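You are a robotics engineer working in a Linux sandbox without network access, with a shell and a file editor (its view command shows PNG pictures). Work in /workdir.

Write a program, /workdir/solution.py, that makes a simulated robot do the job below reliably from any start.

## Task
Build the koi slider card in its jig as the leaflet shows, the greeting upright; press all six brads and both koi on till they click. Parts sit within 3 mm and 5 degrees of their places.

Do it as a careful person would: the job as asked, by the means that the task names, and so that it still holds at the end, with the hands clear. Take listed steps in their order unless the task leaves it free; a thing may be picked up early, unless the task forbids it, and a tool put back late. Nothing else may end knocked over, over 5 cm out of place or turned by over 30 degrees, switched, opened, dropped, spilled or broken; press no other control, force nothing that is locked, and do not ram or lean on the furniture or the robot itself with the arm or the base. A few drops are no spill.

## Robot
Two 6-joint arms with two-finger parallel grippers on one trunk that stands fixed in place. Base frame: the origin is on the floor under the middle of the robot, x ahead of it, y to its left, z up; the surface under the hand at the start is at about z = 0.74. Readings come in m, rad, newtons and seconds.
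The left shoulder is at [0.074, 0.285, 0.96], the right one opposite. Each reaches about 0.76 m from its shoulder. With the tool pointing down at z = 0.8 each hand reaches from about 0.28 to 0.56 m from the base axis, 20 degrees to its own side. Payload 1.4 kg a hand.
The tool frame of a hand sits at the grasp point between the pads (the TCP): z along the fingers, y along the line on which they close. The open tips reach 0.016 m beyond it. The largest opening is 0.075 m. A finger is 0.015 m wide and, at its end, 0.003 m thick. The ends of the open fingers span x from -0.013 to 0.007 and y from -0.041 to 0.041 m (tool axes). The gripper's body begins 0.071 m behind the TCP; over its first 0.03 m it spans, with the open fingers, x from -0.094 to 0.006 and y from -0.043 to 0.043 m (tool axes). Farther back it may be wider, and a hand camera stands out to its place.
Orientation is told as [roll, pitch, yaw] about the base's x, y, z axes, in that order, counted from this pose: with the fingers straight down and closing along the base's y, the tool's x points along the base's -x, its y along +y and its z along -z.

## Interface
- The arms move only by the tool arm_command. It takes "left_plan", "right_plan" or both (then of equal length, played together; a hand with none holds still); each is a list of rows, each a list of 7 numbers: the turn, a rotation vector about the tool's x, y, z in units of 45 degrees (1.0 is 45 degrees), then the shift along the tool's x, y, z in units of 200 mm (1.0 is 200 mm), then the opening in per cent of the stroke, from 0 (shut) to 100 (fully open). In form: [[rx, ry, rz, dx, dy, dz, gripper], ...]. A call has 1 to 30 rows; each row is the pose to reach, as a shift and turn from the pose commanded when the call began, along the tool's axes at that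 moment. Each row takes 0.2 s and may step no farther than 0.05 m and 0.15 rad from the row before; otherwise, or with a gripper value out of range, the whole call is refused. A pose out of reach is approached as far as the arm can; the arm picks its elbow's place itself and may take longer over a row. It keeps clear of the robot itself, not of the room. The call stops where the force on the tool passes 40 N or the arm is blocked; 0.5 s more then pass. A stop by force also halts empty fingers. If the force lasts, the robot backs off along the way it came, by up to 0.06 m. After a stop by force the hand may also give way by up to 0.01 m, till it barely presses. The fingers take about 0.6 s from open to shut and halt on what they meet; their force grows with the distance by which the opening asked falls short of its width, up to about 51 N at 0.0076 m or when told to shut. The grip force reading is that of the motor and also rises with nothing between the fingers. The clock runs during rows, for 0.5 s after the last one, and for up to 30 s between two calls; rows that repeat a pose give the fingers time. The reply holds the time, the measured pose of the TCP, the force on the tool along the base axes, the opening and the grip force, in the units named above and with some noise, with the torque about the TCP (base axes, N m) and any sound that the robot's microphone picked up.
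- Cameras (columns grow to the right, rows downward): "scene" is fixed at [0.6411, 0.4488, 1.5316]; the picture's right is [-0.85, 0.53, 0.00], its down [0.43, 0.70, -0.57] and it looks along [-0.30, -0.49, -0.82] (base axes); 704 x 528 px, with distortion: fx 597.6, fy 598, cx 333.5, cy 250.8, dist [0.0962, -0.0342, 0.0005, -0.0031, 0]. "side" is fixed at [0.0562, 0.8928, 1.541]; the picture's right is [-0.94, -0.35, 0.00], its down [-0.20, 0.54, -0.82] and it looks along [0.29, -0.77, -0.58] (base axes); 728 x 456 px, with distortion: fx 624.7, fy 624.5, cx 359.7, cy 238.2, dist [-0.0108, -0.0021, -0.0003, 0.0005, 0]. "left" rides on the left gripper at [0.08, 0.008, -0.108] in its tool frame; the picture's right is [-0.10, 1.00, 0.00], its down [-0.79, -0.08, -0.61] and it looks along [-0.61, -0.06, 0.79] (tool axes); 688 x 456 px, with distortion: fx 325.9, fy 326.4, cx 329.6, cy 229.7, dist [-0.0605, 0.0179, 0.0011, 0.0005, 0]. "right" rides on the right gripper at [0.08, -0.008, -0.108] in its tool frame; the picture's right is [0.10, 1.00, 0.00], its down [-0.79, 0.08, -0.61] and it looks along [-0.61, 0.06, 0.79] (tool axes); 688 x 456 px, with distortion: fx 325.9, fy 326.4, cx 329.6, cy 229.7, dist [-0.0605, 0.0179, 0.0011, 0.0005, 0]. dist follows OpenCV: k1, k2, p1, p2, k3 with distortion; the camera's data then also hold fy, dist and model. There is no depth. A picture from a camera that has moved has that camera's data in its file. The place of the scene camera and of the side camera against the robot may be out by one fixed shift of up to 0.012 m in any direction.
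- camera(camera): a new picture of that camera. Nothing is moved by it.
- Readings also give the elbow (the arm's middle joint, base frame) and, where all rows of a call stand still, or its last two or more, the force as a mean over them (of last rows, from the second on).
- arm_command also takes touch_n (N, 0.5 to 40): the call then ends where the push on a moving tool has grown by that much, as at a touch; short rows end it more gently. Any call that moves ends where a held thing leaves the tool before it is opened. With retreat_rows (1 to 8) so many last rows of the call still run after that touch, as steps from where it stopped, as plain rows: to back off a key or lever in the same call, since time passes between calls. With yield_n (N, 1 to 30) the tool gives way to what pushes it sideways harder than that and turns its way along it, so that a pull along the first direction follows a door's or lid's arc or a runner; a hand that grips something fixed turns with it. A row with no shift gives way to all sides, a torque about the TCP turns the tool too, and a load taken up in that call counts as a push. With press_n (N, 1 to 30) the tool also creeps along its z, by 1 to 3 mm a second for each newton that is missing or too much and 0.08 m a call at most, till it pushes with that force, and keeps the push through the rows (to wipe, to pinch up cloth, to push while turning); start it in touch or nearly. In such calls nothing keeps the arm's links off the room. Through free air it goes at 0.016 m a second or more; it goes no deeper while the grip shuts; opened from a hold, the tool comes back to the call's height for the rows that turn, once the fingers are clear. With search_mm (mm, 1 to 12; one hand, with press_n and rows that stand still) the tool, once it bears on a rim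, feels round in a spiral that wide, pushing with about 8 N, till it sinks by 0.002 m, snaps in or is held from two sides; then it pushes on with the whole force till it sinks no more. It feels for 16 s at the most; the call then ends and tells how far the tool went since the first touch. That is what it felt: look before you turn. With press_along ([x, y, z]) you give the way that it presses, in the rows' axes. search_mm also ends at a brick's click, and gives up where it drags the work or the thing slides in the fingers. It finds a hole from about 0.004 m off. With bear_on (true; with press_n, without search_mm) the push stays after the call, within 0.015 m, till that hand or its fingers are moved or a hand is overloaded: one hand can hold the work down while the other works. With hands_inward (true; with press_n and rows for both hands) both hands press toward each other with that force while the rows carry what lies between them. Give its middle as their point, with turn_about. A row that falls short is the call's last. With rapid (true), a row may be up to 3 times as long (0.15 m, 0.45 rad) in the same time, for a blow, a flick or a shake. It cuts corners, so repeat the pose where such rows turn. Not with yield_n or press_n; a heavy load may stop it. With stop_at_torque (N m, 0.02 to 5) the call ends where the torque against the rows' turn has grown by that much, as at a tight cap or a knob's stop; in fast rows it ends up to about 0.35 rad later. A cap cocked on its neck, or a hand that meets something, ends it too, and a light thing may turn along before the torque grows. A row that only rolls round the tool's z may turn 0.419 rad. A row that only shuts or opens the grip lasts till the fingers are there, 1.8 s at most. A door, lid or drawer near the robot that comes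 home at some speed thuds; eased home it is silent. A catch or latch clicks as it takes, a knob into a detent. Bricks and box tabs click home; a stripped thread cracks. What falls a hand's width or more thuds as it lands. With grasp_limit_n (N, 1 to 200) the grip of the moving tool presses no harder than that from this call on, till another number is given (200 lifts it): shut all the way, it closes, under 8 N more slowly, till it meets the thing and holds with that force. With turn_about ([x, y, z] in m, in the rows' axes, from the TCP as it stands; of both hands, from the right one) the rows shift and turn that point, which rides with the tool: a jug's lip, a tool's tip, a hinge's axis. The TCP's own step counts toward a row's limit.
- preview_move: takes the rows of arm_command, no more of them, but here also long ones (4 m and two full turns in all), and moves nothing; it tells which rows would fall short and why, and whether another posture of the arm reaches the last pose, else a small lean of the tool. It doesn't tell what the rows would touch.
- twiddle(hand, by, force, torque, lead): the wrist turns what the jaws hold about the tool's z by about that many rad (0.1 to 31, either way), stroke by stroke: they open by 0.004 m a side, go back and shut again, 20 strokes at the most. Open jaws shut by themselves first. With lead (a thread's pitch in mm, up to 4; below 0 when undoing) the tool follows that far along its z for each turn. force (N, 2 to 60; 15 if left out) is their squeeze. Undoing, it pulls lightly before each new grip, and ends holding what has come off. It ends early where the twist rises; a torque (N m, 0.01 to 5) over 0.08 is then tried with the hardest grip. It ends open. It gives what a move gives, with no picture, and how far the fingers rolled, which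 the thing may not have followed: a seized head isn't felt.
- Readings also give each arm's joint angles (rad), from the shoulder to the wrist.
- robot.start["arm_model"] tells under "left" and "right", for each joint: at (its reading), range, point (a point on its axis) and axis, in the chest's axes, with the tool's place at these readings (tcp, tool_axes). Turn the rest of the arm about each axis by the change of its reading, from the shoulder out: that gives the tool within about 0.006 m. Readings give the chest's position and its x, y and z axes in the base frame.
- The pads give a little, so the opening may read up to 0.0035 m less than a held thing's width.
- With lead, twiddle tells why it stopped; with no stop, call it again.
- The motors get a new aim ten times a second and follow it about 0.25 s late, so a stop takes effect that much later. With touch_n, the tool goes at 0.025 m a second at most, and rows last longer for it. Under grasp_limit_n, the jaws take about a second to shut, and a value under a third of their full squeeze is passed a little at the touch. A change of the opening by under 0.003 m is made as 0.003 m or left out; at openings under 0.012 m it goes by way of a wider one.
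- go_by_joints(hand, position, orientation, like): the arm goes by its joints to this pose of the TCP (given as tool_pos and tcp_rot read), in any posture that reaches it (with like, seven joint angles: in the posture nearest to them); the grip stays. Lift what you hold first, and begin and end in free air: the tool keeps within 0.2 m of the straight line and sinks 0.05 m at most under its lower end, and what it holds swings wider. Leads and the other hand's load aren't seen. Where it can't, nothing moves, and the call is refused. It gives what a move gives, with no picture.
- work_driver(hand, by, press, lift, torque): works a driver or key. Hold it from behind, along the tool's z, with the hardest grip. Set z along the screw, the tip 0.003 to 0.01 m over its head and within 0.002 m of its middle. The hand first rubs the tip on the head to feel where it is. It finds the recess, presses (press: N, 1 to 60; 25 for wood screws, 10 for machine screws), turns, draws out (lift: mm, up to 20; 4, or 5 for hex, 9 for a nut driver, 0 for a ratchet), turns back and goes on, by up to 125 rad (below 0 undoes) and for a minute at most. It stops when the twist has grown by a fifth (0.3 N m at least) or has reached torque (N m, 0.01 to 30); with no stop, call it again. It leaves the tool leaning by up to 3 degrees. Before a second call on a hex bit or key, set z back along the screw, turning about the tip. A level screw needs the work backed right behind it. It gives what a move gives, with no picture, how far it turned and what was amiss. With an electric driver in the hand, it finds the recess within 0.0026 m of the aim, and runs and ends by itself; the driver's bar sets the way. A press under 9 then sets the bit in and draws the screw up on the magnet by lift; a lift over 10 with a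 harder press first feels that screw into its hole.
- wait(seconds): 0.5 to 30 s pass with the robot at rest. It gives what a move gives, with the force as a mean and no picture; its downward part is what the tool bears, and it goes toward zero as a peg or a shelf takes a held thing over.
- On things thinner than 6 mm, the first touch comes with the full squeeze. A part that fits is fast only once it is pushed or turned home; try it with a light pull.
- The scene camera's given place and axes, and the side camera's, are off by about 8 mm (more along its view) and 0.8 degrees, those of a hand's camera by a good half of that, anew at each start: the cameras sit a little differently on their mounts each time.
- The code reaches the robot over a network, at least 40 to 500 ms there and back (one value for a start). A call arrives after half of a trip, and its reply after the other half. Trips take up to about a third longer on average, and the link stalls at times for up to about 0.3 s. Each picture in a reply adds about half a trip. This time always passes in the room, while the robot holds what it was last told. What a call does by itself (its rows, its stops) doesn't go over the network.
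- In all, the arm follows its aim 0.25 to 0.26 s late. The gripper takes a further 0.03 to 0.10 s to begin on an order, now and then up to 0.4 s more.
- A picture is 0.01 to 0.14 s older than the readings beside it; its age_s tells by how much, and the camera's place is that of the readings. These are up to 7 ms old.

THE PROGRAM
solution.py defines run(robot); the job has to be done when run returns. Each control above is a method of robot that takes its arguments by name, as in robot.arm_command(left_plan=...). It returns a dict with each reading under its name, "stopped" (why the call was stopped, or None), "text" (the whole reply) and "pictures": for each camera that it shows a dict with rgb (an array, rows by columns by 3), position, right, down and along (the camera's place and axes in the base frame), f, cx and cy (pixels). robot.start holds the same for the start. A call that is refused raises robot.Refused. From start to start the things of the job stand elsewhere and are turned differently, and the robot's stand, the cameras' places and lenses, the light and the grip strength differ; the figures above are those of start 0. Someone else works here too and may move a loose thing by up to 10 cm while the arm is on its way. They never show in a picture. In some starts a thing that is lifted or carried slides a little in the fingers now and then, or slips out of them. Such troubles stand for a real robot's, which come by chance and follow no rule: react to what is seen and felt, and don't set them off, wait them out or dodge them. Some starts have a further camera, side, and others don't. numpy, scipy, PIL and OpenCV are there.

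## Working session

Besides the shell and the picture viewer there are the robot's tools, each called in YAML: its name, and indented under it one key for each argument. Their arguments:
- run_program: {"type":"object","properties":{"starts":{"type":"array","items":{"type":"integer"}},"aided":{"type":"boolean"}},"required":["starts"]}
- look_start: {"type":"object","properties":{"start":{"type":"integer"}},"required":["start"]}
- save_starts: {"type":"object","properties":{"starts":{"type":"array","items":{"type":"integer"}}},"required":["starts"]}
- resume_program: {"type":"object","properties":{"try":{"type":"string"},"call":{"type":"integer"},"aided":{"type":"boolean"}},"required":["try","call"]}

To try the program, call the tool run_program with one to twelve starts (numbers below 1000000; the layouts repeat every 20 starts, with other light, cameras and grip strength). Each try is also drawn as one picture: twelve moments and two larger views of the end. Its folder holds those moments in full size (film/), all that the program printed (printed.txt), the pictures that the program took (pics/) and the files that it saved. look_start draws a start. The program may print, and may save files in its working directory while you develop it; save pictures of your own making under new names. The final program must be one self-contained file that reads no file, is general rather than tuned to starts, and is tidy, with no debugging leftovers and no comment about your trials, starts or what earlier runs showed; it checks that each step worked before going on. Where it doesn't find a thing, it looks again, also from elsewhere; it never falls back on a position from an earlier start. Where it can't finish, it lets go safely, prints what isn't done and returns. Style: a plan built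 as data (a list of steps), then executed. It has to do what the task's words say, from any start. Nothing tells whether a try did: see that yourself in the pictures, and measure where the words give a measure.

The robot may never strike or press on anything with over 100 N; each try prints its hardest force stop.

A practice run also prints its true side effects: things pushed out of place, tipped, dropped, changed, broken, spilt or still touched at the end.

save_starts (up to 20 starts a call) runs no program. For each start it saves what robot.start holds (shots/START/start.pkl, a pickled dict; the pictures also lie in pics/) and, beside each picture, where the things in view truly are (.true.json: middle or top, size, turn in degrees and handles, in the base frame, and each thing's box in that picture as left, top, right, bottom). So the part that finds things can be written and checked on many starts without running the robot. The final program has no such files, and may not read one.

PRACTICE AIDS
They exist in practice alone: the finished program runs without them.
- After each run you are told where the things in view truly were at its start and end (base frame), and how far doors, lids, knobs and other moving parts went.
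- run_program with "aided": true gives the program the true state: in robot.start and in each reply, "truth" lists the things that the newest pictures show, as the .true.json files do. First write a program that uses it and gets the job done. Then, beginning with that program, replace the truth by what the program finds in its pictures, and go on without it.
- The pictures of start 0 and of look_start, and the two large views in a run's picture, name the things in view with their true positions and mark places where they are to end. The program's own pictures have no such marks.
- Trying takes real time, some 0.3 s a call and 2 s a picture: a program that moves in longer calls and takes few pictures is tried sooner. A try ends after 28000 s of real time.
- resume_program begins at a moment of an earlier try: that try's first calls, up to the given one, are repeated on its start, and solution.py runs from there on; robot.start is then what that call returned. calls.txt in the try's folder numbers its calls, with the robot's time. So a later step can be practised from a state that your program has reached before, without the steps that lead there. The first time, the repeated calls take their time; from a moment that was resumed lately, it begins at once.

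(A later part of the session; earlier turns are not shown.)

```bash
cd /workdir/src; cat c_view.py d_arm.py
```

```text
# ---------------------------------------------------------------- pictures

def colour_gap(a, b):
    """How far apart two colours are, squared; brightness counts for less than hue."""
    d = np.log(a + 12) - np.log(b + 12)
    mean = d.mean(-1)
    return ((d - mean[..., None]) ** 2).sum(-1) / 0.16 ** 2 + (mean / 0.5) ** 2


def warmth(colours):
    """Gold mirrors its surroundings and lies in its own shadow: only this ratio sets it off."""
    return np.log((colours[..., 0] + 4) / (colours[..., 2] + 4))


def stencil(solids, names, yaw, grain, half):
    """A turned shape from above: each cell holds the number of its colour among the names."""
    cells = np.zeros((2 * half + 1,) * 2, np.uint8)
    for corners, colour in sorted(solids, key=lambda solid: solid[0][:, 2].max()):
        if colour in names:
            flat = (put(frame(vector=(0, 0, yaw)), corners)[:, :2] / grain + half) * 16
            cv2.fillConvexPoly(cells, cv2.convexHull(flat.astype(np.int32)), names.index(colour) + 1, shift=4)
    return cells


@dataclass
class Fit:
    pose: np.ndarray
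    information: np.ndarray
    seen: int
    support: float


class View:
    """A picture, freed of distortion, with its camera's pose in the board's frame."""
    MARGIN, NEAR = 20, 15
    INDEPENDENT = 50             # neighbouring edge points err alike: no more than so many count

    def __init__(self, picture):
        self.focal = np.array([picture['f'], picture.get('fy', picture['f'])])
        self.centre = np.array([picture['cx'], picture['cy']]) + self.MARGIN
        lens = np.diag([*self.focal, 1.0])
        ideal = lens.copy()
        lens[:2, 2], ideal[:2, 2] = self.centre - self.MARGIN, self.centre
        rows, columns = picture['rgb'].shape[:2]
        u, v = cv2.initUndistortRectifyMap(
            lens, np.array(picture.get('dist', [0] * 5), float), None, ideal,
            (columns + 2 * self.MARGIN, rows + 2 * self.MARGIN), cv2.CV_32FC1)
        smooth = cv2.GaussianBlur(picture['rgb'].astype(np.float32), (0, 0), 0.7)
        self.image = cv2.remap(smooth, u, v, cv2.INTER_CUBIC, borderMode=cv2.BORDER_REPLICATE).clip(0)
        self.hidden = (u < 1) | (v < 1) | (u > columns - 2) | (v > rows - 2)
        self.pose = frame(np.array(picture['position']) * 1000, Rotation.from_matrix(
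            np.array([picture['right'], picture['down'], picture['along']]).T).as_rotvec())

    def pixels(self, local):
        return local[..., :2] / np.maximum(local[..., 2:], 1) * self.focal + self.centre

    def project(self, points):
        return self.pixels(put(inv(self.pose), points))

    def sample(self, layer, pixels, mode=cv2.INTER_NEAREST):
        pixels = pixels.astype(np.float32)
        return cv2.remap(layer, pixels[..., 0], pixels[..., 1], mode, borderMode=cv2.BORDER_REPLICATE)

    def outline(self, local):
        """The corners on the outline of a convex solid, all in the camera's frame."""
        front = local[:, 2] > self.NEAR
        if not front.any():
            return local[:0]
        if not front.all():
            a, b = local[front][:, None], local[~front][None]
            cut = a + (b - a) * (a[..., 2:] - self.NEAR) / (a[..., 2:] - b[..., 2:])
            local = np.vstack([local[front], cut.reshape(-1, 3)])
        return local[cv2.convexHull(self.pixels(local).astype(np.float32), returnPoints=False)[:, 0]]

    def draw(self, things):
        """The number of the solid that each pixel should show, and these solids, lowest first."""
        solids = [(put(thing.pose, corners), colour, thing)
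                  for thing in things for corners, colour in thing.solids]
        solids.sort(key=lambda solid: solid[0][:, 2].max())
        numbers, drawn, to_camera = np.zeros(self.hidden.shape, np.uint8), [], inv(self.pose)
        for corners, colour, thing in solids:
            outline = self.outline(put(to_camera, corners))
            if len(outline) > 2:
                drawn.append((outline, colour, thing))
                cv2.fillConvexPoly(numbers, (self.pixels(outline) * 16).astype(np.int32), len(drawn), shift=4)
        colours = np.array([COLOURS['any']] + [COLOURS[solid[1]] for solid in drawn], np.float32)
        return numbers, drawn, colours

    def hide(self, thing):
        self.hidden |= cv2.dilate(self.draw([thing])[0], np.ones((5, 5))) > 0

    def balance(self, things):
        """Scales the colours so that the board has its known colour."""
        numbers, _, colours = self.draw(things)
        wood = (colours == COLOURS['wood']).all(1)[numbers] & ~self.hidden
        if wood.sum() > 3000:
            self.image *= np.float32(COLOURS['wood']) / np.median(self.image[wood], 0)

    def edges(self, things, wanted):
        """Points on the visible outlines of the wanted things, their normals and the colours within and without."""
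        numbers, drawn, colours = self.draw(things)
        points, normals, own = [np.zeros((0, 3))], [np.zeros((0, 2))], []
        for number, (a, _, thing) in enumerate(drawn, 1):
            if thing in wanted:
                b = np.roll(a, -1, 0)
                length = norm(b - a, axis=1)
                counts = length / np.clip(length / 8, 1 if len(wanted) == 1 else 2, 5)
                ends = np.cumsum(counts)
                at = np.arange(0.5, ends[-1])
                k = np.searchsorted(ends, at)
                points.append(b[k] - (b - a)[k] * ((ends[k] - at) / counts[k])[:, None])
                along = (self.pixels(b) - self.pixels(a))[k]
                normals.append(along[:, ::-1] * (1, -1) / norm(along, axis=1)[:, None])
                own += [number] * len(k)
        points, normals, own = np.vstack(points), np.vstack(normals), np.array(own, int)
        if not len(own):
            return points, normals, points, points
        probes = self.pixels(points)[:, None] + normals[:, None] * np.array([-3, -1.5, 2, 3.5])[:, None]
        there = self.sample(numbers, probes)
        inner, outer = colours[own], colours[there[:, 2]]
        plain = there[:, 2] == there[:, 3]
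        keep = ((there[:, 0] == own) & (there[:, 1] == own) & (there[:, 2:].max(1) < own)
                & (plain | (len(wanted) == 1)) & (colour_gap(inner, outer) > 1.5) & (norm(points, axis=1) < 520)
                & ~self.sample(self.hidden.view(np.uint8), probes).any(1))
        outer[~plain] = COLOURS['any']
        return put(self.pose, points[keep]), normals[keep], inner[keep], outer[keep]

    def seek(self, pixels, normals, inner, outer, reach):
        """How far along its normal each edge lies in the picture; nan where there is none."""
        along = np.arange(-reach - 3, reach + 3.01, 0.5)
        profile = self.sample(self.image, pixels[:, None] + normals[:, None] * along[:, None],
                              cv2.INTER_CUBIC).clip(0)
        unit = inner / norm(inner, axis=1)[:, None]
        hue = outer - unit * (outer * unit).sum(1)[:, None]
        by_hue = (norm(hue, axis=1) > 25) & (np.minimum(inner.sum(1), outer.sum(1)) > 200)
        shadowed = profile[:, abs(along - 1) < 3].sum(2).min(1) < 0.55 * np.minimum(inner.sum(1), outer.sum(1))
        hue -= 0.2 * unit * (norm(hue, axis=1) * shadowed)[:, None]
        way = np.where(by_hue[:, None], hue, outer - inner)
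        change, along = (profile[:, 2:] - profile[:, :-2])[:, 4:-4], along[5:-5]
        known = [(side != COLOURS['any']).any(1)[:, None] for side in (inner, outer)]
        slope = np.where(known[0] & known[1], np.einsum('ijk,ik->ij', change, way / (norm(way, axis=1)[:, None] + 1e-6)),
                         norm(change, axis=2))
        unlike = (colour_gap(profile[:, :-10], inner[:, None]) * known[0]
                  + colour_gap(profile[:, 10:], outer[:, None]) * known[1])
        gold = (inner == COLOURS['gold']).all(1)
        warm = warmth(profile[gold]).clip(None, 1.45)
        slope[gold] = 60 * (warm[:, :-2] - warm[:, 2:])[:, 4:-4]
        unlike[gold] = 40 * ((1.1 - warm[:, :-10]).clip(0) ** 2 + (warm[:, 10:] - 0.9).clip(0) ** 2)
        score = slope * np.exp(-0.15 * unlike - 0.5 * (along / reach) ** 2)
        peak = (slope[:, 1:-1] >= slope[:, :-2]) & (slope[:, 1:-1] > slope[:, 2:])
        k, i = (score[:, 1:-1] * peak).argmax(1) + 1, np.arange(len(pixels))
        before, at, after = slope[i, k - 1], slope[i, k], slope[i, k + 1]
        offset = along[k] + 0.25 * (before - after) / np.minimum(before - 2 * at + after, -1e-6)
        return np.where(peak[i, k - 1] & (score[i, k] > 2), offset, np.nan)

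    def fit(self, things, wanted, mover, doubt, reaches, prior=None):
        """Moves the mover (a thing or this view) till the wanted things' edges match the picture."""
        prior = mover.pose if prior is None else prior
        weight, sign = inv(doubt), -1 if mover is self else 1
        fit = Fit(mover.pose, np.zeros((6, 6)), 0, 0.0)
        for reach in reaches:
            points, normals, inner, outer = self.edges(things, wanted)
            if len(points) < 6:
                return Fit(mover.pose, np.zeros((6, 6)), len(points), 0.0)
            pixels = self.project(points)
            offset = self.seek(pixels, normals, inner, outer, reach)
            found = ~np.isnan(offset)
            normals, goal = normals[found], (pixels + normals * offset[:, None])[found]
            own = put(inv(mover.pose), points[found])
            for scale in np.geomspace(reach / 2, max(reach / 6, 0.5), 5):
                where = points[found] if mover is self else put(mover.pose, own)
                local = put(inv(self.pose), where)
                error = ((self.pixels(local) - goal) * normals).sum(1)
                flat = normals * self.focal / local[:, 2:]
                slope = np.c_[flat, -(flat * local[:, :2]).sum(1) / local[:, 2]] @ self.pose[:3, :3].T
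                slope = sign * np.c_[slope, np.cross(where - mover.pose[:3, 3], slope)]
                trust = 1 / (1 + (error / scale) ** 2) / (2 * scale) ** 2 / (1 + len(error) / self.INDEPENDENT)
                # Blur may swell or shrink an outline as a whole; that tells nothing of the pose.
                weighted = (slope - trust @ slope / (trust.sum() + 3)).T * trust
                information = weighted @ slope
                step = np.linalg.solve(information + weight, weight @ gap(mover.pose, prior) - weighted @ error)
                mover.pose = moved(mover.pose, step)
            fit = Fit(mover.pose, information, len(points), (np.abs(error) < 1.2).sum() / len(points))
        return fit

    def brads(self, known):
        """Yields each patch of gold that is the size of a brad and none of the known things: its place and outline."""
        gold = cv2.morphologyEx(np.uint8(warmth(self.image) > 1), cv2.MORPH_OPEN, np.ones((3, 3)))
        numbers, drawn, _ = self.draw(known)
        explained = np.array([False] + [thing.kind in ('brad', 'koi') for _, _, thing in drawn])[numbers]
        rim = cv2.morphologyEx(np.uint8(numbers > 0), cv2.MORPH_GRADIENT, np.ones((7, 7)))
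        _, _, sizes, middles = cv2.connectedComponentsWithStats(gold)
        for middle in middles[1:][sizes[1:, 4] > 40]:
            ray = self.pose[:3, :3] @ (*(middle - self.centre) / self.focal, 1)
            depth = -self.pose[2, 3] / ray[2]
            if 50 < depth < 400 and not explained[int(middle[1]), int(middle[0])]:
                outline = self.tangents(middle, depth / self.focal[0], rim)
                if outline:
                    yield self.pose[:3, 3] + depth * ray, outline

    def tangents(self, middle, grain, rim):
        """Planes that touch the patch of gold round this pixel: their normals, offsets and weights; or None.

        Those on the board's rim count for little, as it may cut the patch off.
        """
        grid = np.arange(-14, 14.1, 0.2)
        pixels = middle + np.stack(np.meshgrid(grid, grid), -1) / grain
        gold = warmth(self.sample(self.image, pixels, cv2.INTER_CUBIC).clip(0)) > 1
        labels = cv2.connectedComponents(np.uint8(gold))[1]
        blob = gold & (labels == np.bincount(labels[45:-45, 45:-45].ravel(), gold[45:-45, 45:-45].ravel()).argmax())
        unclear = self.sample(self.hidden.view(np.uint8), pixels) > 0
        unclear[[0, -1]] = unclear[:, [0, -1]] = True
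        if not 80 < blob.sum() * 0.2 ** 2 < 380 or unclear[cv2.dilate(np.uint8(blob), np.ones((7, 7))) > 0].any():
            return None
        ways = ring(1)
        touches = pixels[blob][(pixels[blob] @ ways.T).argmax(0)]
        normals = np.c_[ways, -((touches - self.centre) / self.focal * ways).sum(1)] @ self.pose[:3, :3].T
        normals /= norm(normals, axis=1)[:, None]
        own = 0.7 * grain + 3.0 * self.sample(rim, touches[None])[0]
        doubt = np.diag(own ** 2) + 0.5 ** 2 * normals @ normals.T + grain ** 2
        return normals, normals @ self.pose[:3, 3], inv(np.linalg.cholesky(doubt))

    def reading_way(self, pose):
        """Above 0 if the gaps between the banner's words lie as this pose has it, below 0 if the other way round."""
        ys = np.arange(-60, 60.1, 0.5)
        pixels = self.project(put(pose, np.stack(np.broadcast_arrays(np.linspace(-3, 3, 13), ys[:, None], 3), -1)))
        if self.sample(self.hidden.view(np.uint8), pixels).any():
            return 0.0
        light = np.log(self.sample(self.image, pixels, cv2.INTER_LINEAR).mean((1, 2)) + 1)
        spaces = np.convolve(light, np.ones(7) / 7, 'same') - np.convolve(light, np.ones(25) / 25, 'same')
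        places = np.multiply.outer((1, -1), WORD_GAPS)[:, None] + np.arange(-4, 4.1, 0.5)[:, None]
        forward, backward = np.interp(places, ys, spaces).mean(2).max(1)
        return forward - backward

    def plan_view(self, area, height, grain):
        """A grid on a level plane: its x and y, its pixels, their colours and which are in sight."""
        xs, ys = (np.arange(low, high, grain) for low, high in area)
        pixels = self.project(np.stack(np.broadcast_arrays(xs, ys[:, None], height), -1))
        return (xs, ys, pixels, self.sample(self.image, pixels, cv2.INTER_LINEAR),
                self.sample(self.hidden.view(np.uint8), pixels) == 0)

    def find_card(self, area, yaws):
        """How well and where the bare card matches best, whatever the light."""
        def hues(colours):
            logs = np.log(np.float32(colours) + 12)
            return logs - 0.7 * logs.mean(-1, keepdims=True)
        xs, ys, _, seen, visible = self.plan_view(area, CARD_TOP, 3)
        seen[~visible] = np.median(seen[visible], 0) if visible.any() else 0
        names, half, hits = ['white', 'mint', 'teal', 'blue', 'amber'], 42, []
        palette = hues([COLOURS[name] for name in ['wood'] + names])
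        for yaw in yaws:
            score = cv2.matchTemplate(hues(seen), palette[stencil(card(), names, yaw, 3, half)], cv2.TM_CCOEFF_NORMED)
            _, best, _, (i, j) = cv2.minMaxLoc(score * visible[half:-half, half:-half])
            hits.append((best, frame((xs[i + half], ys[j + half], 0), (0, 0, yaw))))
        return max(hits, key=lambda hit: hit[0])
< truncated lines 257-295 >
...roll=0.0):
    """Fingers down; lean turns about their closing line (camera down if above 0), roll across it."""
    return frame(place, (0, 0, yaw)) @ frame(vector=(roll, 0, 0)) @ frame(vector=(0, -lean, 0)) @ DOWN


class Arm:
    """One arm: learns from its camera where its tool truly is, and moves the tool there."""
    # How far the arm may differ from its model: joint zeros, sag under load, stand, tool mount.
    FAULTS = np.r_[[0.03] * 6, [0.01] * 6, 25, 25, 8, 0.03, 0.03, 0.05, [2] * 3, [0.01] * 3]
    SCATTER = spread([0.4] * 3, [0.0018] * 3)
    LINK_WEIGHTS = np.array([0, 12, 10, 4.5, 4, 7]) / 1000
    STIFFNESS = np.array([80, 80, 80, 10, 10, 10]) * 1000
    STRAIGHTEST = 0.46           # an elbow that is stretched further may flip over

    def __init__(self, robot, side):
        self.robot, self.side, self.sign, self.reply = robot, side, 1 if side == 'left' else -1, robot.start
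        model = robot.start['arm_model'][side]
        chest = frame(np.array(robot.start['chest position']) * 1000,
                      Rotation.from_matrix(np.array(robot.start['chest axes']).T).as_rotvec())
        self.joints = [i for i, (low, high) in enumerate(model['range']) if high > low]
        self.zero, self.limits, axes, points = (
            np.array(model[key])[self.joints] for key in ('at', 'range', 'axis', 'point'))
        self.limits = self.limits + (0.03, -0.03)
        self.limits[2, 0] = self.STRAIGHTEST
        self.axes = axes / norm(axes, axis=1)[:, None] @ chest[:3, :3].T
        self.points = put(chest, points * 1000)
        self.tool_at_zero = chest @ frame(np.array(model['tcp']) * 1000,
                                          Rotation.from_matrix(np.array(model['tool_axes']).T).as_rotvec())
        self.stand, self.local = frame((0, 0, -TABLE_HEIGHT - BOARD_THICK)), np.eye(4)
        self.faults, self.fault_doubt, self.records = np.zeros(24), np.eye(24), []
        self.nominal_eye = inv(self.reading) @ View(robot.start['pictures'][side]).pose
        self.eye, self.eyes = self.nominal_eye, []
        self.command, self.adrift, self.opening = self.reading, False, self.width
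        self.clicked, self.failures = False, []

    # Readings

    @property
    def reading(self):
        return frame(np.array(self.reply[self.side + '_tool_pos']) * 1000,
                     Rotation.from_euler('xyz', self.reply[self.side + '_tcp_rot']).as_rotvec()) @ DOWN

    @property
    def width(self):
        return self.reply[self.side + '_width'] * 1000

    @property
    def push(self):
        return self.reply[self.side + '_force'][2]

    @property
    def angles(self):
        rough = np.array(self.reply[self.side + '_joint angles'])[self.joints]
        return self.solve(self.reading[None], rough, self.nominal, margin=-1)[0][0]

    @property
    def tool(self):
        return self.true(self.angles[None])[0][0]

    @property
    def base(self):
        stand = (self.faults * self.FAULTS)[12:18]
        return frame(stand[:3], stand[3:]) @ self.stand

    @property
    def heading(self):
        """The turn about the vertical that takes the board's y to the line on which the fingers close."""
        x, y = self.tool[:2, 1]
        return turn((0, 0, np.arctan2(-x, y)))

    def across(self, doubt):
        axes = np.kron(np.eye(2), self.heading)
        return axes @ doubt @ axes.T

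    def ledge(self):
        return Thing('ledge', LEDGE, self.base)

    def parking(self, sign):
        """Where the left (1) or the right (-1) hand waits: over its end of the board, if that is beside the shoulder."""
        aside = sign * put(inv(self.stand), (0, 380 * sign, 0))[1]
        return self.stand @ tool_pose((230, np.clip(aside, 300, 440) * sign, TABLE_HEIGHT + 250))

    def hand(self):
        return Thing('hand', fingers(self.width) + BODY, self.tool)

    # Kinematics, each for a batch of postures

    def nominal(self, angles):
        """The tool's pose and the joints' axes and points, as the robot reckons them."""
        pose, axes, points = np.eye(4), [], []
        for axis, point, angle in zip(self.axes, self.points, (angles - self.zero).T):
            link = np.tile(np.eye(4), (len(angles), 1, 1))
            link[:, :3, :3] = turn(angle[:, None] * axis)
            link[:, :3, 3] = point - link[:, :3, :3] @ point
            pose = pose @ link
            axes.append(pose[:, :3, :3] @ axis)
            points.append(pose[:, :3, :3] @ point + pose[:, :3, 3])
        return pose @ self.tool_at_zero, np.stack(axes, 1), np.stack(points, 1)

    def modelled(self, angles, faults):
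        """The same in the board's frame, for an arm with these faults."""
        zeros, sag, stand, mount = (faults * self.FAULTS).reshape(4, 6)
        tool, axes, points = self.nominal(angles)
        middles = (points + np.concatenate([points[:, 1:], tool[:, None, :3, 3]], 1)) / 2
        levers = np.cross(middles[:, None] - points[:, :, None], (0, 0, -1))
        loads = np.einsum('njkc,njc,jk->nj', levers, axes, np.triu(np.ones((6, 6))) * self.LINK_WEIGHTS)
        tool, axes, points = self.nominal(angles + zeros + sag * loads)
        stand = frame(stand[:3], stand[3:]) @ self.stand
        return stand @ tool @ frame(mount[:3], mount[3:]), axes @ stand[:3, :3].T, put(stand, points)

    def true(self, angles):
        tool, axes, points = self.modelled(angles, self.faults)
        return self.local @ tool, axes, points

    def solve(self, goals, start, model, margin=0.0):
        """The joint angles for these tool poses, and which of the poses they reach."""
        angles, scale = np.broadcast_to(start, (len(goals), 6)), np.array([1, 1, 1, 200, 200, 200])
        low, high = self.limits[:, 0] + margin, self.limits[:, 1] - margin
        for _ in range(25):
            tool, axes, points = model(angles)
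            error = gap(tool, goals) * scale
            slope = np.concatenate([np.cross(axes, tool[:, None, :3, 3] - points), axes], 2) * scale
            for _ in range(2):
                step = np.linalg.solve(slope @ slope.transpose(0, 2, 1) + 10 * np.eye(6), slope @ error[..., None])[..., 0]
                slope[(angles <= low) & (step < 0) | (angles >= high) & (step > 0)] = 0
            before, angles = angles, np.clip(
                angles + step / np.maximum(1, np.abs(step).max(1, keepdims=True) / 0.3), low, high)
            if np.abs(angles - before).max() < 1e-5:
                break
        return angles, norm(error, axis=1) < 0.1

    def leeway(self, tools):
        """How far the gripper's body and fingertips stay ahead of what the robot keeps clear round its trunk."""
        ahead = (inv(self.base) @ tools)[:, 0]
        return np.minimum(ahead @ (-32, 0, -136, 1) - 15 * abs(ahead[:, 1]) - 235,
                          ahead @ (12, 0, 15, 1) - 45 * abs(ahead[:, 1]) - 155)

    def postures(self, goals, margin=0.06):
        """Elbow-up joint angles for true tool poses, and which of the poses are in reach."""
        goals = np.asarray(goals)
        local = inv(self.stand) @ goals
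        away = local[:, :3, 3] - self.points[0]
        bearing = np.arctan2(away[:, 1], away[:, 0])
        roll = (bearing - np.arctan2(local[:, 0, 1] * -1, local[:, 1, 1]) + np.pi) % (2 * np.pi) - np.pi
        start = np.tile([0, 0.7, 1.3, 0.9, np.pi / 2, 0], (len(goals), 1))
        start[:, [0, 5]] = np.c_[bearing, np.clip(roll, -2, 2)] * np.sign(self.axes[0, 2])
        return self.solve(goals, start, self.true, margin)

    # Learning from pictures

    def camera_slopes(self, angles):
        cameras = self.modelled(angles, self.faults)[0] @ self.eye
        slopes = [gap(cameras, self.modelled(angles, self.faults + nudge)[0] @ self.eye) / 1e-3
                  for nudge in np.eye(24) * 1e-3]
        return cameras, np.stack(slopes, 2)

    def camera_doubt(self):
        slope = self.camera_slopes(self.angles[None])[1][0]
        return slope @ self.fault_doubt @ slope.T + self.SCATTER

    def learn(self, fit):
        """Refits the arm's faults to all camera poses found so far, the given one included."""
        weight = fit.information @ inv(np.eye(6) + self.SCATTER @ fit.information)
        self.records.append((self.angles, fit.pose, weight))
        angles, found, weights = map(np.array, zip(*self.records))
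        for _ in range(3 if len(self.records) < 8 else 1):
            cameras, slopes = self.camera_slopes(angles)
            errors = gap(cameras, found)
            misfit = np.einsum('ni,nij,nj->n', errors, weights, errors)
            trust = np.where(np.arange(len(errors)) < len(errors) - 1, 1 / (1 + misfit / 30), 1)
            weighted = slopes.transpose(0, 2, 1) @ weights * trust[:, None, None]
            self.fault_doubt = inv((weighted @ slopes).sum(0) + np.eye(24))
            self.faults = self.faults + self.fault_doubt @ (np.einsum('nij,nj->i', weighted, errors) - self.faults)
        self.local = fit.pose @ inv(self.modelled(angles[-1:], self.faults)[0][0] @ self.eye)

    def picture(self):
        view = View(self.robot.camera(camera=self.side)['pictures'][self.side])
        view.pose = self.tool @ self.eye
        return view

    def sight_fingers(self, view):
        """Refines the camera's place on the hand from the outline of the open fingers."""
        hand, nominal = self.hand(), self.tool @ self.nominal_eye
        tips = Thing('tips', hand.solids[:10], hand.pose)
        hand.solids = hand.solids[10:]
        fit = view.fit([tips, hand], [tips], view, spread([4.5] * 3, [0.005] * 3), (25, 15, 8, 4, 3), nominal)
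        if fit.seen > 80 and fit.support > 0.6:
            self.eyes.append(gap(self.nominal_eye, inv(hand.pose) @ fit.pose))
            self.eye = moved(self.nominal_eye, np.median(self.eyes, 0))
        view.pose = hand.pose @ self.eye

    # Moving

    def play(self, poses, **options):
        """Sends nominal tool poses as rows; a call that is cut short is trouble."""
        for first in range(0, len(poses), 30):
            steps = gap(np.eye(4), inv(self.command) @ np.array(poses[first:first + 30]))
            rows = [[*(step[3:] / (np.pi / 4)), *(step[:3] / 200), 100 * min(self.opening / STROKE, 1)]
                    for step in steps]
            try:
                self.reply = self.robot.arm_command(**{self.side + '_plan': np.array(rows).tolist()}, **options)
            except self.robot.Refused as refusal:
                raise Trouble(f'a move was refused ({refusal})') from None
            self.clicked |= any(sound in str(self.reply.get('heard')) for sound in ('snap', 'click'))
            self.command = poses[first:first + 30][-1]
            if self.reply['stopped'] or 'out of reach' in self.reply['text']:
                self.command, self.adrift = self.reading, True
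                raise Trouble(f"the {self.side} arm was stopped ({self.reply['stopped'] or 'out of reach'})")

    def glide(self, end, pace, still=1):
        """Shifts the command straight to a nominal pose, by pace mm a row."""
        step = gap(self.command, end)
        count = int(max(norm(step[:3]) / pace, norm(step[3:]) / 0.12)) + 1
        self.play([moved(self.command, step * (i + 1) / count) for i in range(count)] + [end] * still)

    def aim(self, goal):
        """The nominal pose at which the tool is truly at the goal."""
        angles, reached = self.solve(goal[None], self.angles, self.true)
        if not reached.all():
            raise Trouble(f"out of the {self.side} arm's reach")
        return self.nominal(angles)[0][0]

    def move(self, goal, pace=15):
        self.glide(self.aim(goal), pace)

    def travel(self, goal):
        """Takes the tool to a true pose by way of the joints; its height and tilt change evenly."""
        self.local = np.eye(4)
        (last,), reached = self.postures([goal], 0)
        if not reached.all():
            raise Trouble(f"out of the {self.side} arm's reach")
        share = np.linspace(0, 1, 41)
        angles = self.angles + share[:, None] * (last - self.angles)
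        poses = self.true(angles)[0]
        poses[:, 2, 3] = np.interp(share, (0, 1), poses[[0, -1], 2, 3])
        up = poses[0, 2, :3] + share[:, None] * (poses[-1, 2, :3] - poses[0, 2, :3])
        up = np.einsum('nij,nj->ni', poses[:, :3, :3], up / norm(up, axis=1)[:, None])
        poses[:, :3, :3] = turn(np.cross(up, (0, 0, 1))) @ poses[:, :3, :3]
        leeway = self.leeway(poses)
        wanted = np.minimum(np.minimum(leeway[0] + 200 * share, leeway[-1] + 200 * (1 - share)), 10)
        poses[:, :3, 3] += (wanted - leeway).clip(0)[:, None] * self.stand[:3, 0]
        bend = np.minimum(np.minimum(angles[0, 2] + 2 * share, last[2] + 2 * (1 - share)), 0.8)
        angles = self.solve(poses, angles, self.true, np.outer(bend - self.STRAIGHTEST, np.eye(6)[2]))[0]
        poses = self.nominal(angles)[0]
        steps = gap(poses[:-1], poses[1:])
        rows = np.r_[0, np.cumsum(np.max([norm(steps[:, :3], axis=1) / 40, norm(steps[:, 3:], axis=1) / 0.135,
                                          np.abs(np.diff(angles[:, :3], axis=0)).max(1) / 0.12 + 1e-6], 0))]
        speeds = np.minimum(np.arange(rows[-1] + 2, 0, -1) / 3, 1)
        share, known = np.interp(np.cumsum(speeds) / speeds.sum() * rows[-1], rows, share), share
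        offset = gap(poses[0], self.command)
        poses = self.nominal(np.array([np.interp(share, known, joint) for joint in angles.T]).T)[0]
        poses = [moved(pose, (1 - part) * offset) for pose, part in zip(poses, share)]
        self.play(poses + poses[-1:] * 2)

    def lower(self, goal, step, guided=0.0):
        """Creeps down to a true pose and gives the height that is left where it bears on something.

        It never turns back, so the joints' friction stays the same. It steers out the lag
        except over the last guided mm, where pins lead the way.
        """
        free, before = 0.0, np.inf
        while True:
            miss, lag = gap(self.tool, goal), gap(self.command, self.reading)[2]
            height = -miss[2]
            if before - height > 1.5:
                free = max(min(lag, 12), 0)
            if height < 0.7 or lag > max(12, free + 7) or lag > max(6, free + 2) and self.push > 4.5:
                return height
            miss *= (0.7, 0.7, 0, 0.5, 0.5, 0.7) if height > guided else np.zeros(6)
            miss[2], before = -np.clip(height, 1.2, step), height
            self.glide(moved(self.command, gap(self.reading, self.aim(moved(self.tool, miss)))), 4.5, still=2)

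    def press(self, point, force):
        """Bears straight down at a point: each joint aims as far ahead as its share of the force asks."""
        angles = self.angles
        _, axes, points = self.true(angles[None])
        torques = -force * np.cross(axes[0], point - points[0])[:, 2]
        self.glide(self.nominal((angles + torques / self.STIFFNESS)[None])[0][0], 8)

    def grip(self, opening, **options):
        self.opening = opening
        self.play([self.command], **options)
```

```bash
cd /workdir/src; tail -n 30 c_view.py; head -n 16 d_arm.py; cat e_scene.py
```

```text
            _, best, _, (i, j) = cv2.minMaxLoc(score * visible[half:-half, half:-half])
            hits.append((best, frame((xs[i + half], ys[j + half], 0), (0, 0, yaw))))
        return max(hits, key=lambda hit: hit[0])

    def spot(self, solids, known, height, area, yaws, grain):
        """Poses at which a level shape explains the picture better than the known things, best first."""
        corners = np.vstack([corners for corners, _ in solids])
        xs, ys, pixels, seen, visible = self.plan_view(area, height + corners[:, 2].mean(), grain)
        numbers, _, colours = self.draw(known)
        expected = colours[self.sample(numbers, pixels)]
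        unexplained = np.minimum(colour_gap(seen, expected), 8)
        names = list(dict.fromkeys(colour for _, colour in solids if colour not in ('any', 'shade', 'peach')))
        evidence = []
        for colour in np.float32([COLOURS[name] for name in names]):
            gain = unexplained - np.minimum(colour_gap(seen, colour), 8)
            evidence.append(np.clip(gain / np.clip(colour_gap(expected, colour), 1.5, 5), -1, 1) * visible)
        half, scores = int((norm(corners[:, :2], axis=1).max() + 8) / grain), []
        for yaw in yaws:
            shape = stencil(solids, names, yaw, grain, half)
            inner, outer = (cv2.dilate(shape, np.ones((2 * int(mm / grain) + 1,) * 2)) > 0 for mm in (3, 7))
            around = np.float32(outer & ~inner)
            score = -cv2.filter2D(evidence[0].clip(0), -1, around / around.sum())
            for number, layer in enumerate(evidence, 1):
                score += cv2.filter2D(layer, -1, np.float32(shape == number) / np.count_nonzero(shape))
            scores.append(score)
        best, which = np.max(scores, 0), np.argmax(scores, 0)
        peaks = np.argwhere((best == cv2.dilate(best, np.ones((int(14 / grain),) * 2))) & (best > 0.25))
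        return [frame((xs[i], ys[j], height), (0, 0, yaws[which[j, i]]))
                for j, i in sorted(peaks, key=lambda peak: -best[tuple(peak)])[:10]]


# ---------------------------------------------------------------- arms

DOWN = np.diag([-1.0, 1.0, -1.0, 1.0])
STROKE = 75


class Trouble(Exception):
    """A step did not go as planned."""


def tool_pose(place, yaw=0.0, lean=0.0, roll=0.0):
    """Fingers down; lean turns about their closing line (camera down if above 0), roll across it."""
    return frame(place, (0, 0, yaw)) @ frame(vector=(roll, 0, 0)) @ frame(vector=(0, -lean, 0)) @ DOWN



# ---------------------------------------------------------------- finding things

@dataclass(frozen=True)
class Kind:
    count: int
    width: float                 # across which it is gripped
    turns: float                 # the turn after which it looks the same; 0 if round
    heights: tuple               # at which it may lie
    tips: tuple                  # how far over its underside the fingertips may end, best first
    offsets: tuple = (0,)        # where along its length it may be gripped
    drop: float = 0.0            # how far over its seat it may be let go

    @property
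    def long(self):
        return len(self.offsets) > 1


LOW, RACKED = (0, -BOARD_THICK), (RAIL_TOP, 0, -BOARD_THICK)
ALONG, BESIDE_NOTCH = (0, -22, 22, -32, 32, -45, 45, -60, 60), (-29, 29, -45, 45, -60, 60)
KINDS = {
    'strip': Kind(3, 16, np.pi, RACKED, (-1, 0.8), ALONG, 9),
    'mint band': Kind(1, 42, 2 * np.pi, RACKED, (-1, 0.6), BESIDE_NOTCH, 6.5),
    'teal band': Kind(1, 42, np.pi, RACKED, (-1, 0.6), BESIDE_NOTCH, 6.5),
    'blue band': Kind(1, 42, 2 * np.pi, RACKED, (-1, 0.6), BESIDE_NOTCH, 6.5),
    'banner': Kind(1, 20, np.pi, RACKED, (-1, 0.6), ALONG, 3.5),
    'lily pad': Kind(2, 33.6, 0, RACKED, (-1, 0.6), drop=3.5),
    'koi': Kind(2, 23.6, 2 * np.pi, (8,) + LOW, (4, 5), (-4,)),
    'slider': Kind(2, 10, 0, LOW, (7,)),
    'brad': Kind(6, 14, 0, LOW, (2.2, 3.7, 5)),
}
WORK_AREA = ((BOARD_X[0] - 120, LEAFLET_FOOT), (BOARD_Y[0] - 120, BOARD_Y[1] + 120))
BRAD_MIDDLE = (0, 0, 4.5)
# A brad stands, lies on its head, lies on its side or leans on an edge; each with how unlikely that is.
BRAD_RESTS = [(np.eye(3), 0), (turn((np.pi, 0, 0)), 3)] + [
    (turn((0, 0, yaw)) @ turn((slant, 0, 0)), odds)
    for slant, odds in ((np.pi / 2, 4), (0.7, 8)) for yaw in np.radians(np.arange(0, 360, 10))]
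LEVEL = spread(20, 20, 0.3, 0.002, 0.002, 0.3)
# Tool poses from which the left hand looks the board over: x, y, z, yaw, lean. The right mirrors them.
SURVEY = [(-60, 60, 190, 0, 0), (-130, 230, 170, 0, 0.2), (-40, 320, 130, 0, -0.25),
          (-40, 260, 150, 1.57, 0), (-40, 110, 130, 1.57, 0.3), (0, 20, 70, 1.57, -0.3),
          (-40, 90, 130, -1.57, -0.3), (0, -20, 70, -1.57, 0.3), (-150, 60, 70, -0.8, 0), (20, 60, 70, 0, -0.4)]


def lay_brad(outlines, heights, relief):
    """The misfit and the pose of the resting brad that suits these outlines best."""
    turns, odds = map(np.array, zip(*BRAD_RESTS))
    corners, found = turns @ SHAPES['brad'][0][0].T, []
    slope = np.vstack([weights @ normals for normals, _, weights in outlines])
    misses = np.vstack([weights @ (offsets - (normals @ corners).max(2)).T for normals, offsets, weights in outlines])
    for height in heights:
        z = height - corners[:, 2].min(1)
        rest = misses - slope[:, 2:] * z
        xy = np.linalg.lstsq(slope[:, :2], rest, rcond=None)[0]
        under = relief.at((xy.T + (turns @ BRAD_MIDDLE)[:, :2])[:, None] + ring(4)) - height
        borne = (np.abs(under).min(1) < 1.5) & (under.max(1) < 2.5)
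        misfit = ((slope[:, :2] @ xy - rest) ** 2).sum(0) / len(outlines) + odds + 20 * ~borne
        k = misfit.argmin()
        found.append((misfit[k], frame((*xy[:, k], z[k]), Rotation.from_matrix(turns[k]).as_rotvec())))
    return min(found, key=lambda option: option[0])


class Scene:
    """What lies where on the board, as the hands' cameras have shown it."""

    def __init__(self, robot):
        self.robot = robot
        self.arms = [Arm(robot, 'left'), Arm(robot, 'right')]
        self.jig = Thing('jig', jig(), np.eye(4))
        self.loose, self.built = [], []
        self.held, self.in_hand, self.working, self.lost = None, None, None, None

    @property
    def things(self):
        return [self.jig] + self.built + self.loose

    def park(self, arm):
        self.rise(arm, 110)
        arm.travel(arm.parking(arm.sign))

    def rise(self, arm, height):
        """Lifts the tool straight up to this height, or as near to it as the arm reaches.

        After a stop the robot's aim is known only once the hand hangs free again.
        """
        tool = arm.tool
        goals = np.array([raised(tool, lift) for lift in np.arange(height - tool[2, 3], 2, -10)])
        if len(goals):
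            reached = arm.solve(goals, arm.angles, arm.true)[1]
            if reached.any():
                arm.move(goals[reached][0])
        if arm.adrift:
            arm.play([arm.command] * 3)
            arm.command, arm.adrift = arm.reading, False
            self.rise(arm, height)

    def use(self, arm):
        if self.working not in (arm, None):
            self.park(self.working)
        self.working = arm

    def find_board(self):
        """Finds the card roughly; if the first pictures miss it, again with the arms drawn in."""
        pictures = self.robot.start['pictures']
        for _ in range(3):
            hits = []
            for picture in pictures.values():
                view = View(picture)
                view.pose = self.arms[0].stand @ view.pose
                hits.append(view.find_card(((50, 950), (-650, 650)), np.radians(np.arange(-40, 41, 4))))
            score, pose = max(hits, key=lambda hit: hit[0])
            located = score > 0.6
            for arm in self.arms:
                if located:
                    arm.stand = inv(pose) @ arm.stand
                self.park(arm)
            if located:
                return
            pictures = {name: self.robot.camera(camera=name)['pictures'][name] for name in pictures}
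        raise Trouble('the base card is not in sight')

    def look(self, arm, landmarks=()):
        """Takes a picture with the hand's camera and finds that camera's pose from what is fixed and the landmarks."""
        view = arm.picture()
        if arm.width > STROKE - 1 and len(arm.eyes) < 9:
            arm.sight_fingers(view)
        view.hide(arm.hand())
        view.hide(arm.ledge())
        expected, doubt = view.pose, arm.camera_doubt()
        if not arm.records:
            score, pose = view.find_card(((-220, 220), (-220, 220)), np.radians(np.arange(-12, 13, 2)))
            if score < 0.45:
                return None
            view.pose = inv(pose) @ view.pose
        self.follow_hand(arm)
        view.balance(self.things)
        unsure, first, fixed = 8 * np.sqrt(np.trace(doubt[:3, :3])), view.pose, [self.jig, *self.built, *landmarks]
        fit = view.fit(self.things, fixed, view, doubt, [reach for reach in (25, 15, 9, 5) if reach < unsure] + [4, 3], expected)
        if fit.support < 0.65:
            view.pose = first
            wider = view.fit(self.things, fixed, view, 6 * doubt, (20, 12, 7, 4, 3), expected)
            fit = wider if wider.support > fit.support + 0.15 else fit
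        view.pose = fit.pose
        if fit.seen > 30 and fit.support > 0.5:
            arm.learn(fit)
        elif unsure > 20:
            return None
        else:
            view.pose = expected
        self.follow_hand(arm)
        return view

    def follow_hand(self, arm):
        if self.held:
            self.held.pose = arm.tool @ self.in_hand

    def others(self, part):
        return [thing for thing in self.things if thing is not part]

    def fit_part(self, view, part, doubt, reaches):
        if not KINDS[part.kind].turns:
            doubt = doubt * np.outer(*[(1, 1, 1, 0.1, 0.1, 0.001)] * 2)
        return view.fit(self.others(part) + [part], [part], part, doubt, reaches)

    def measure(self, view, part, relief):
        """Fits a level part to the picture at each height where something bears it; keeps the best."""
        start, best = part.pose, Fit(part.pose, np.zeros((6, 6)), 0, 0.0)
        footprint = np.linspace(0, 0.8, 25)[:, None, None] * put(inv(start), part.corners())
        ray = put(start, (0, 0, 3)) - view.pose[:3, 3]
        heights = {*KINDS[part.kind].heights, round(float(relief.at(put(start, footprint)).max()))}
        for height in sorted(heights, key=lambda height: abs(height - start[2, 3])):
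            part.pose = moved(start, ray * (height - start[2, 3]) / ray[2])
            fit = self.fit_part(view, part, LEVEL, (12, 6, 3, 3))
            under = relief.at(put(part.pose, footprint))
            borne = np.abs(under - height).min() < 2.5 and under.max() < height + 2.5
            if not borne:
                fit.support *= 0.7
            if fit.support * fit.seen / (fit.seen + 5) >= best.support * best.seen / (best.seen + 5) * 1.05:
                best = fit
            if borne and fit.support > 0.9:
                break
        part.pose = best.pose
        if part.kind == 'banner' and self.sure(best) and view.reading_way(part.pose) < -0.05:
            part.pose = part.pose @ frame(vector=(0, 0, np.pi))
        return best

    @staticmethod
    def sure(fit):
        return (fit.seen >= 25 and fit.support > 0.65
                and np.linalg.eigvalsh(inv(inv(fit.information + inv(LEVEL))[:2, :2]))[0] > 2)

    def missing(self):
        kinds = [thing.kind for thing in self.things]
        return [name for name, kind in KINDS.items() if kinds.count(name) < kind.count]

    def update(self, view):
        """Measures the loose parts anew, forgets those that are gone and adds those not known yet."""
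        self.update_brads(view)
        for part in [part for part in self.loose if part.kind != 'brad' and part is not self.held]:
            seen, before = len(view.edges(self.things, [part])[0]), part.pose
            if seen >= max(25, 0.5 * part.seen):
                fit = self.measure(view, part, Relief(self.others(part)))
                if self.sure(fit):
                    part.seen = fit.seen
                else:
                    part.pose = before
                    if fit.support < 0.4 and seen >= 35:
                        self.loose.remove(part)
        for name in self.missing():
            if name != 'brad':
                self.discover(view, name)

    def update_brads(self, view):
        """Gives each outline of a brad to the known brad that it suits, or to a new one."""
        brads = [part for part in self.loose if part.kind == 'brad' and part is not self.held]
        rest = [thing for thing in self.things if thing not in brads]
        relief, sighted, pinned = Relief(rest), [], [part for part in self.built if part.kind == 'brad']
        for place, outline in view.brads(rest):
            near = [brad for brad in brads if norm(brad.pose[:2, 3] - place[:2]) < 30 and brad not in sighted]
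            heights = {*LOW, *relief.at(place + np.c_[ring(8), np.zeros(24)]).clip(None, 13)}
            options = [(*lay_brad(brad.outlines[-7:] + [outline], heights, relief), brad) for brad in near]
            misfit, pose, brad = min(options, key=lambda option: option[0], default=(np.inf, None, None))
            if misfit > 45:
                (misfit, pose), brad = lay_brad([outline], heights, relief), Thing('brad', SHAPES['brad'], None)
            inside = all(low < at < high for at, (low, high) in zip(pose[:2, 3], WORK_AREA))
            if misfit < 45 and inside and all(norm(gap(other.pose, pose)[:2]) > 9 for other in sighted + pinned):
                brad.pose = pose
                brad.outlines.append(outline)
                sighted.append(brad)
        for brad in sighted:
            if brad not in brads:
                self.loose = [part for part in self.loose if part in sighted or part not in brads
                              or norm(gap(part.pose, brad.pose)[:2]) > 11] + [brad]

    def discover(self, view, name):
        kind = KINDS[name]
        grain, step = (2.5, 5) if kind.long else (1.5, 15)
        yaws = np.arange(-kind.turns / 2, kind.turns / 2 + 0.01, np.radians(step))
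        for pose in view.spot(SHAPES[name], self.things, kind.heights[0], WORK_AREA, yaws, grain):
            part = Thing(name, SHAPES[name], pose)
            fit = self.measure(view, part, Relief(self.things))
            before_robot = put(inv(self.arms[0].base), part.corners())[:, 0].min() > LEDGE_FRONT
            if self.sure(fit) and before_robot and name in self.missing() and not any(
                    other.kind == name and norm(view.project(other.pose[:3, 3]) - view.project(part.pose[:3, 3])) < 14
                    for other in self.things):
                part.seen = fit.seen
                self.loose.append(part)

    def viewpoint(self, arm, x, y, z, yaw, lean):
        """The survey's pose, drawn in towards the shoulder as far as the arm needs."""
        pose = tool_pose((x, y * arm.sign, z), yaw * arm.sign, lean)
        inward = (put(arm.stand, arm.points[0] + (230, 0, 0)) - pose[:3, 3]) * (1, 1, 0)
        goals = [moved(pose, inward * share) for share in np.linspace(0, 1, 11)]
        reached = arm.postures(goals)[1]
        return goals[reached.argmax()] if reached.any() else None

    def views_of(self, point):
        """Yields pictures of a point from up to three sides."""
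        yaws = np.radians(np.arange(-180, 180, 30))
        relief, points = Relief(self.things + [self.arms[0].ledge()], 5), hand_points(STROKE)
        choices = []
        for arm, lean in itertools.product(self.arms, (0, -0.5, 0.5)):
            tools = aloft([tool_pose(point, yaw, lean) for yaw in yaws], points, 60)
            tools[:, :2, 3] -= tools[:, :2, 2] * ((tools[:, 2, 3] - point[2]) / -tools[:, 2, 2])[:, None]
            costs = posture_costs(arm, tools, relief.room(tools, np.vstack([points, SIGHT])) > 3)
            choices += [(cost + 2 * (arm is not self.working), yaw, arm, tool)
                        for cost, yaw, tool in zip(costs, yaws, tools) if cost < np.inf]
        for _ in range(3):
            if choices:
                _, yaw, arm, tool = min(choices, key=lambda choice: choice[0])
                choices = [choice for choice in choices if choice[2] is arm and choice[3] is not tool]
                choices = [(cost + 2 * max(np.cos(other - yaw), 0), other, arm, tool) for cost, other, _, tool in choices]
                self.use(arm)
                self.rise(arm, 60)
                arm.opening = STROKE
                arm.travel(tool)
                view = self.look(arm)
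                if view:
                    yield view

    def look_around(self, point):
        for view in self.views_of(point):
            self.update(view)

    def survey(self, sought=None):
        """Looks the whole board over, or only till no part of the sought kind is missing."""
        for arm in sorted(self.arms, key=lambda arm: arm is not self.working):
            self.use(arm)
            self.rise(arm, 70)
            arm.opening = STROKE
            for station in SURVEY:
                goal = self.viewpoint(arm, *station)
                if goal is not None:
                    arm.travel(goal)
                    view = self.look(arm)
                    if view and len(arm.records) > 1:
                        self.update(view)
                        if sought and sought not in self.missing():
                            return
```

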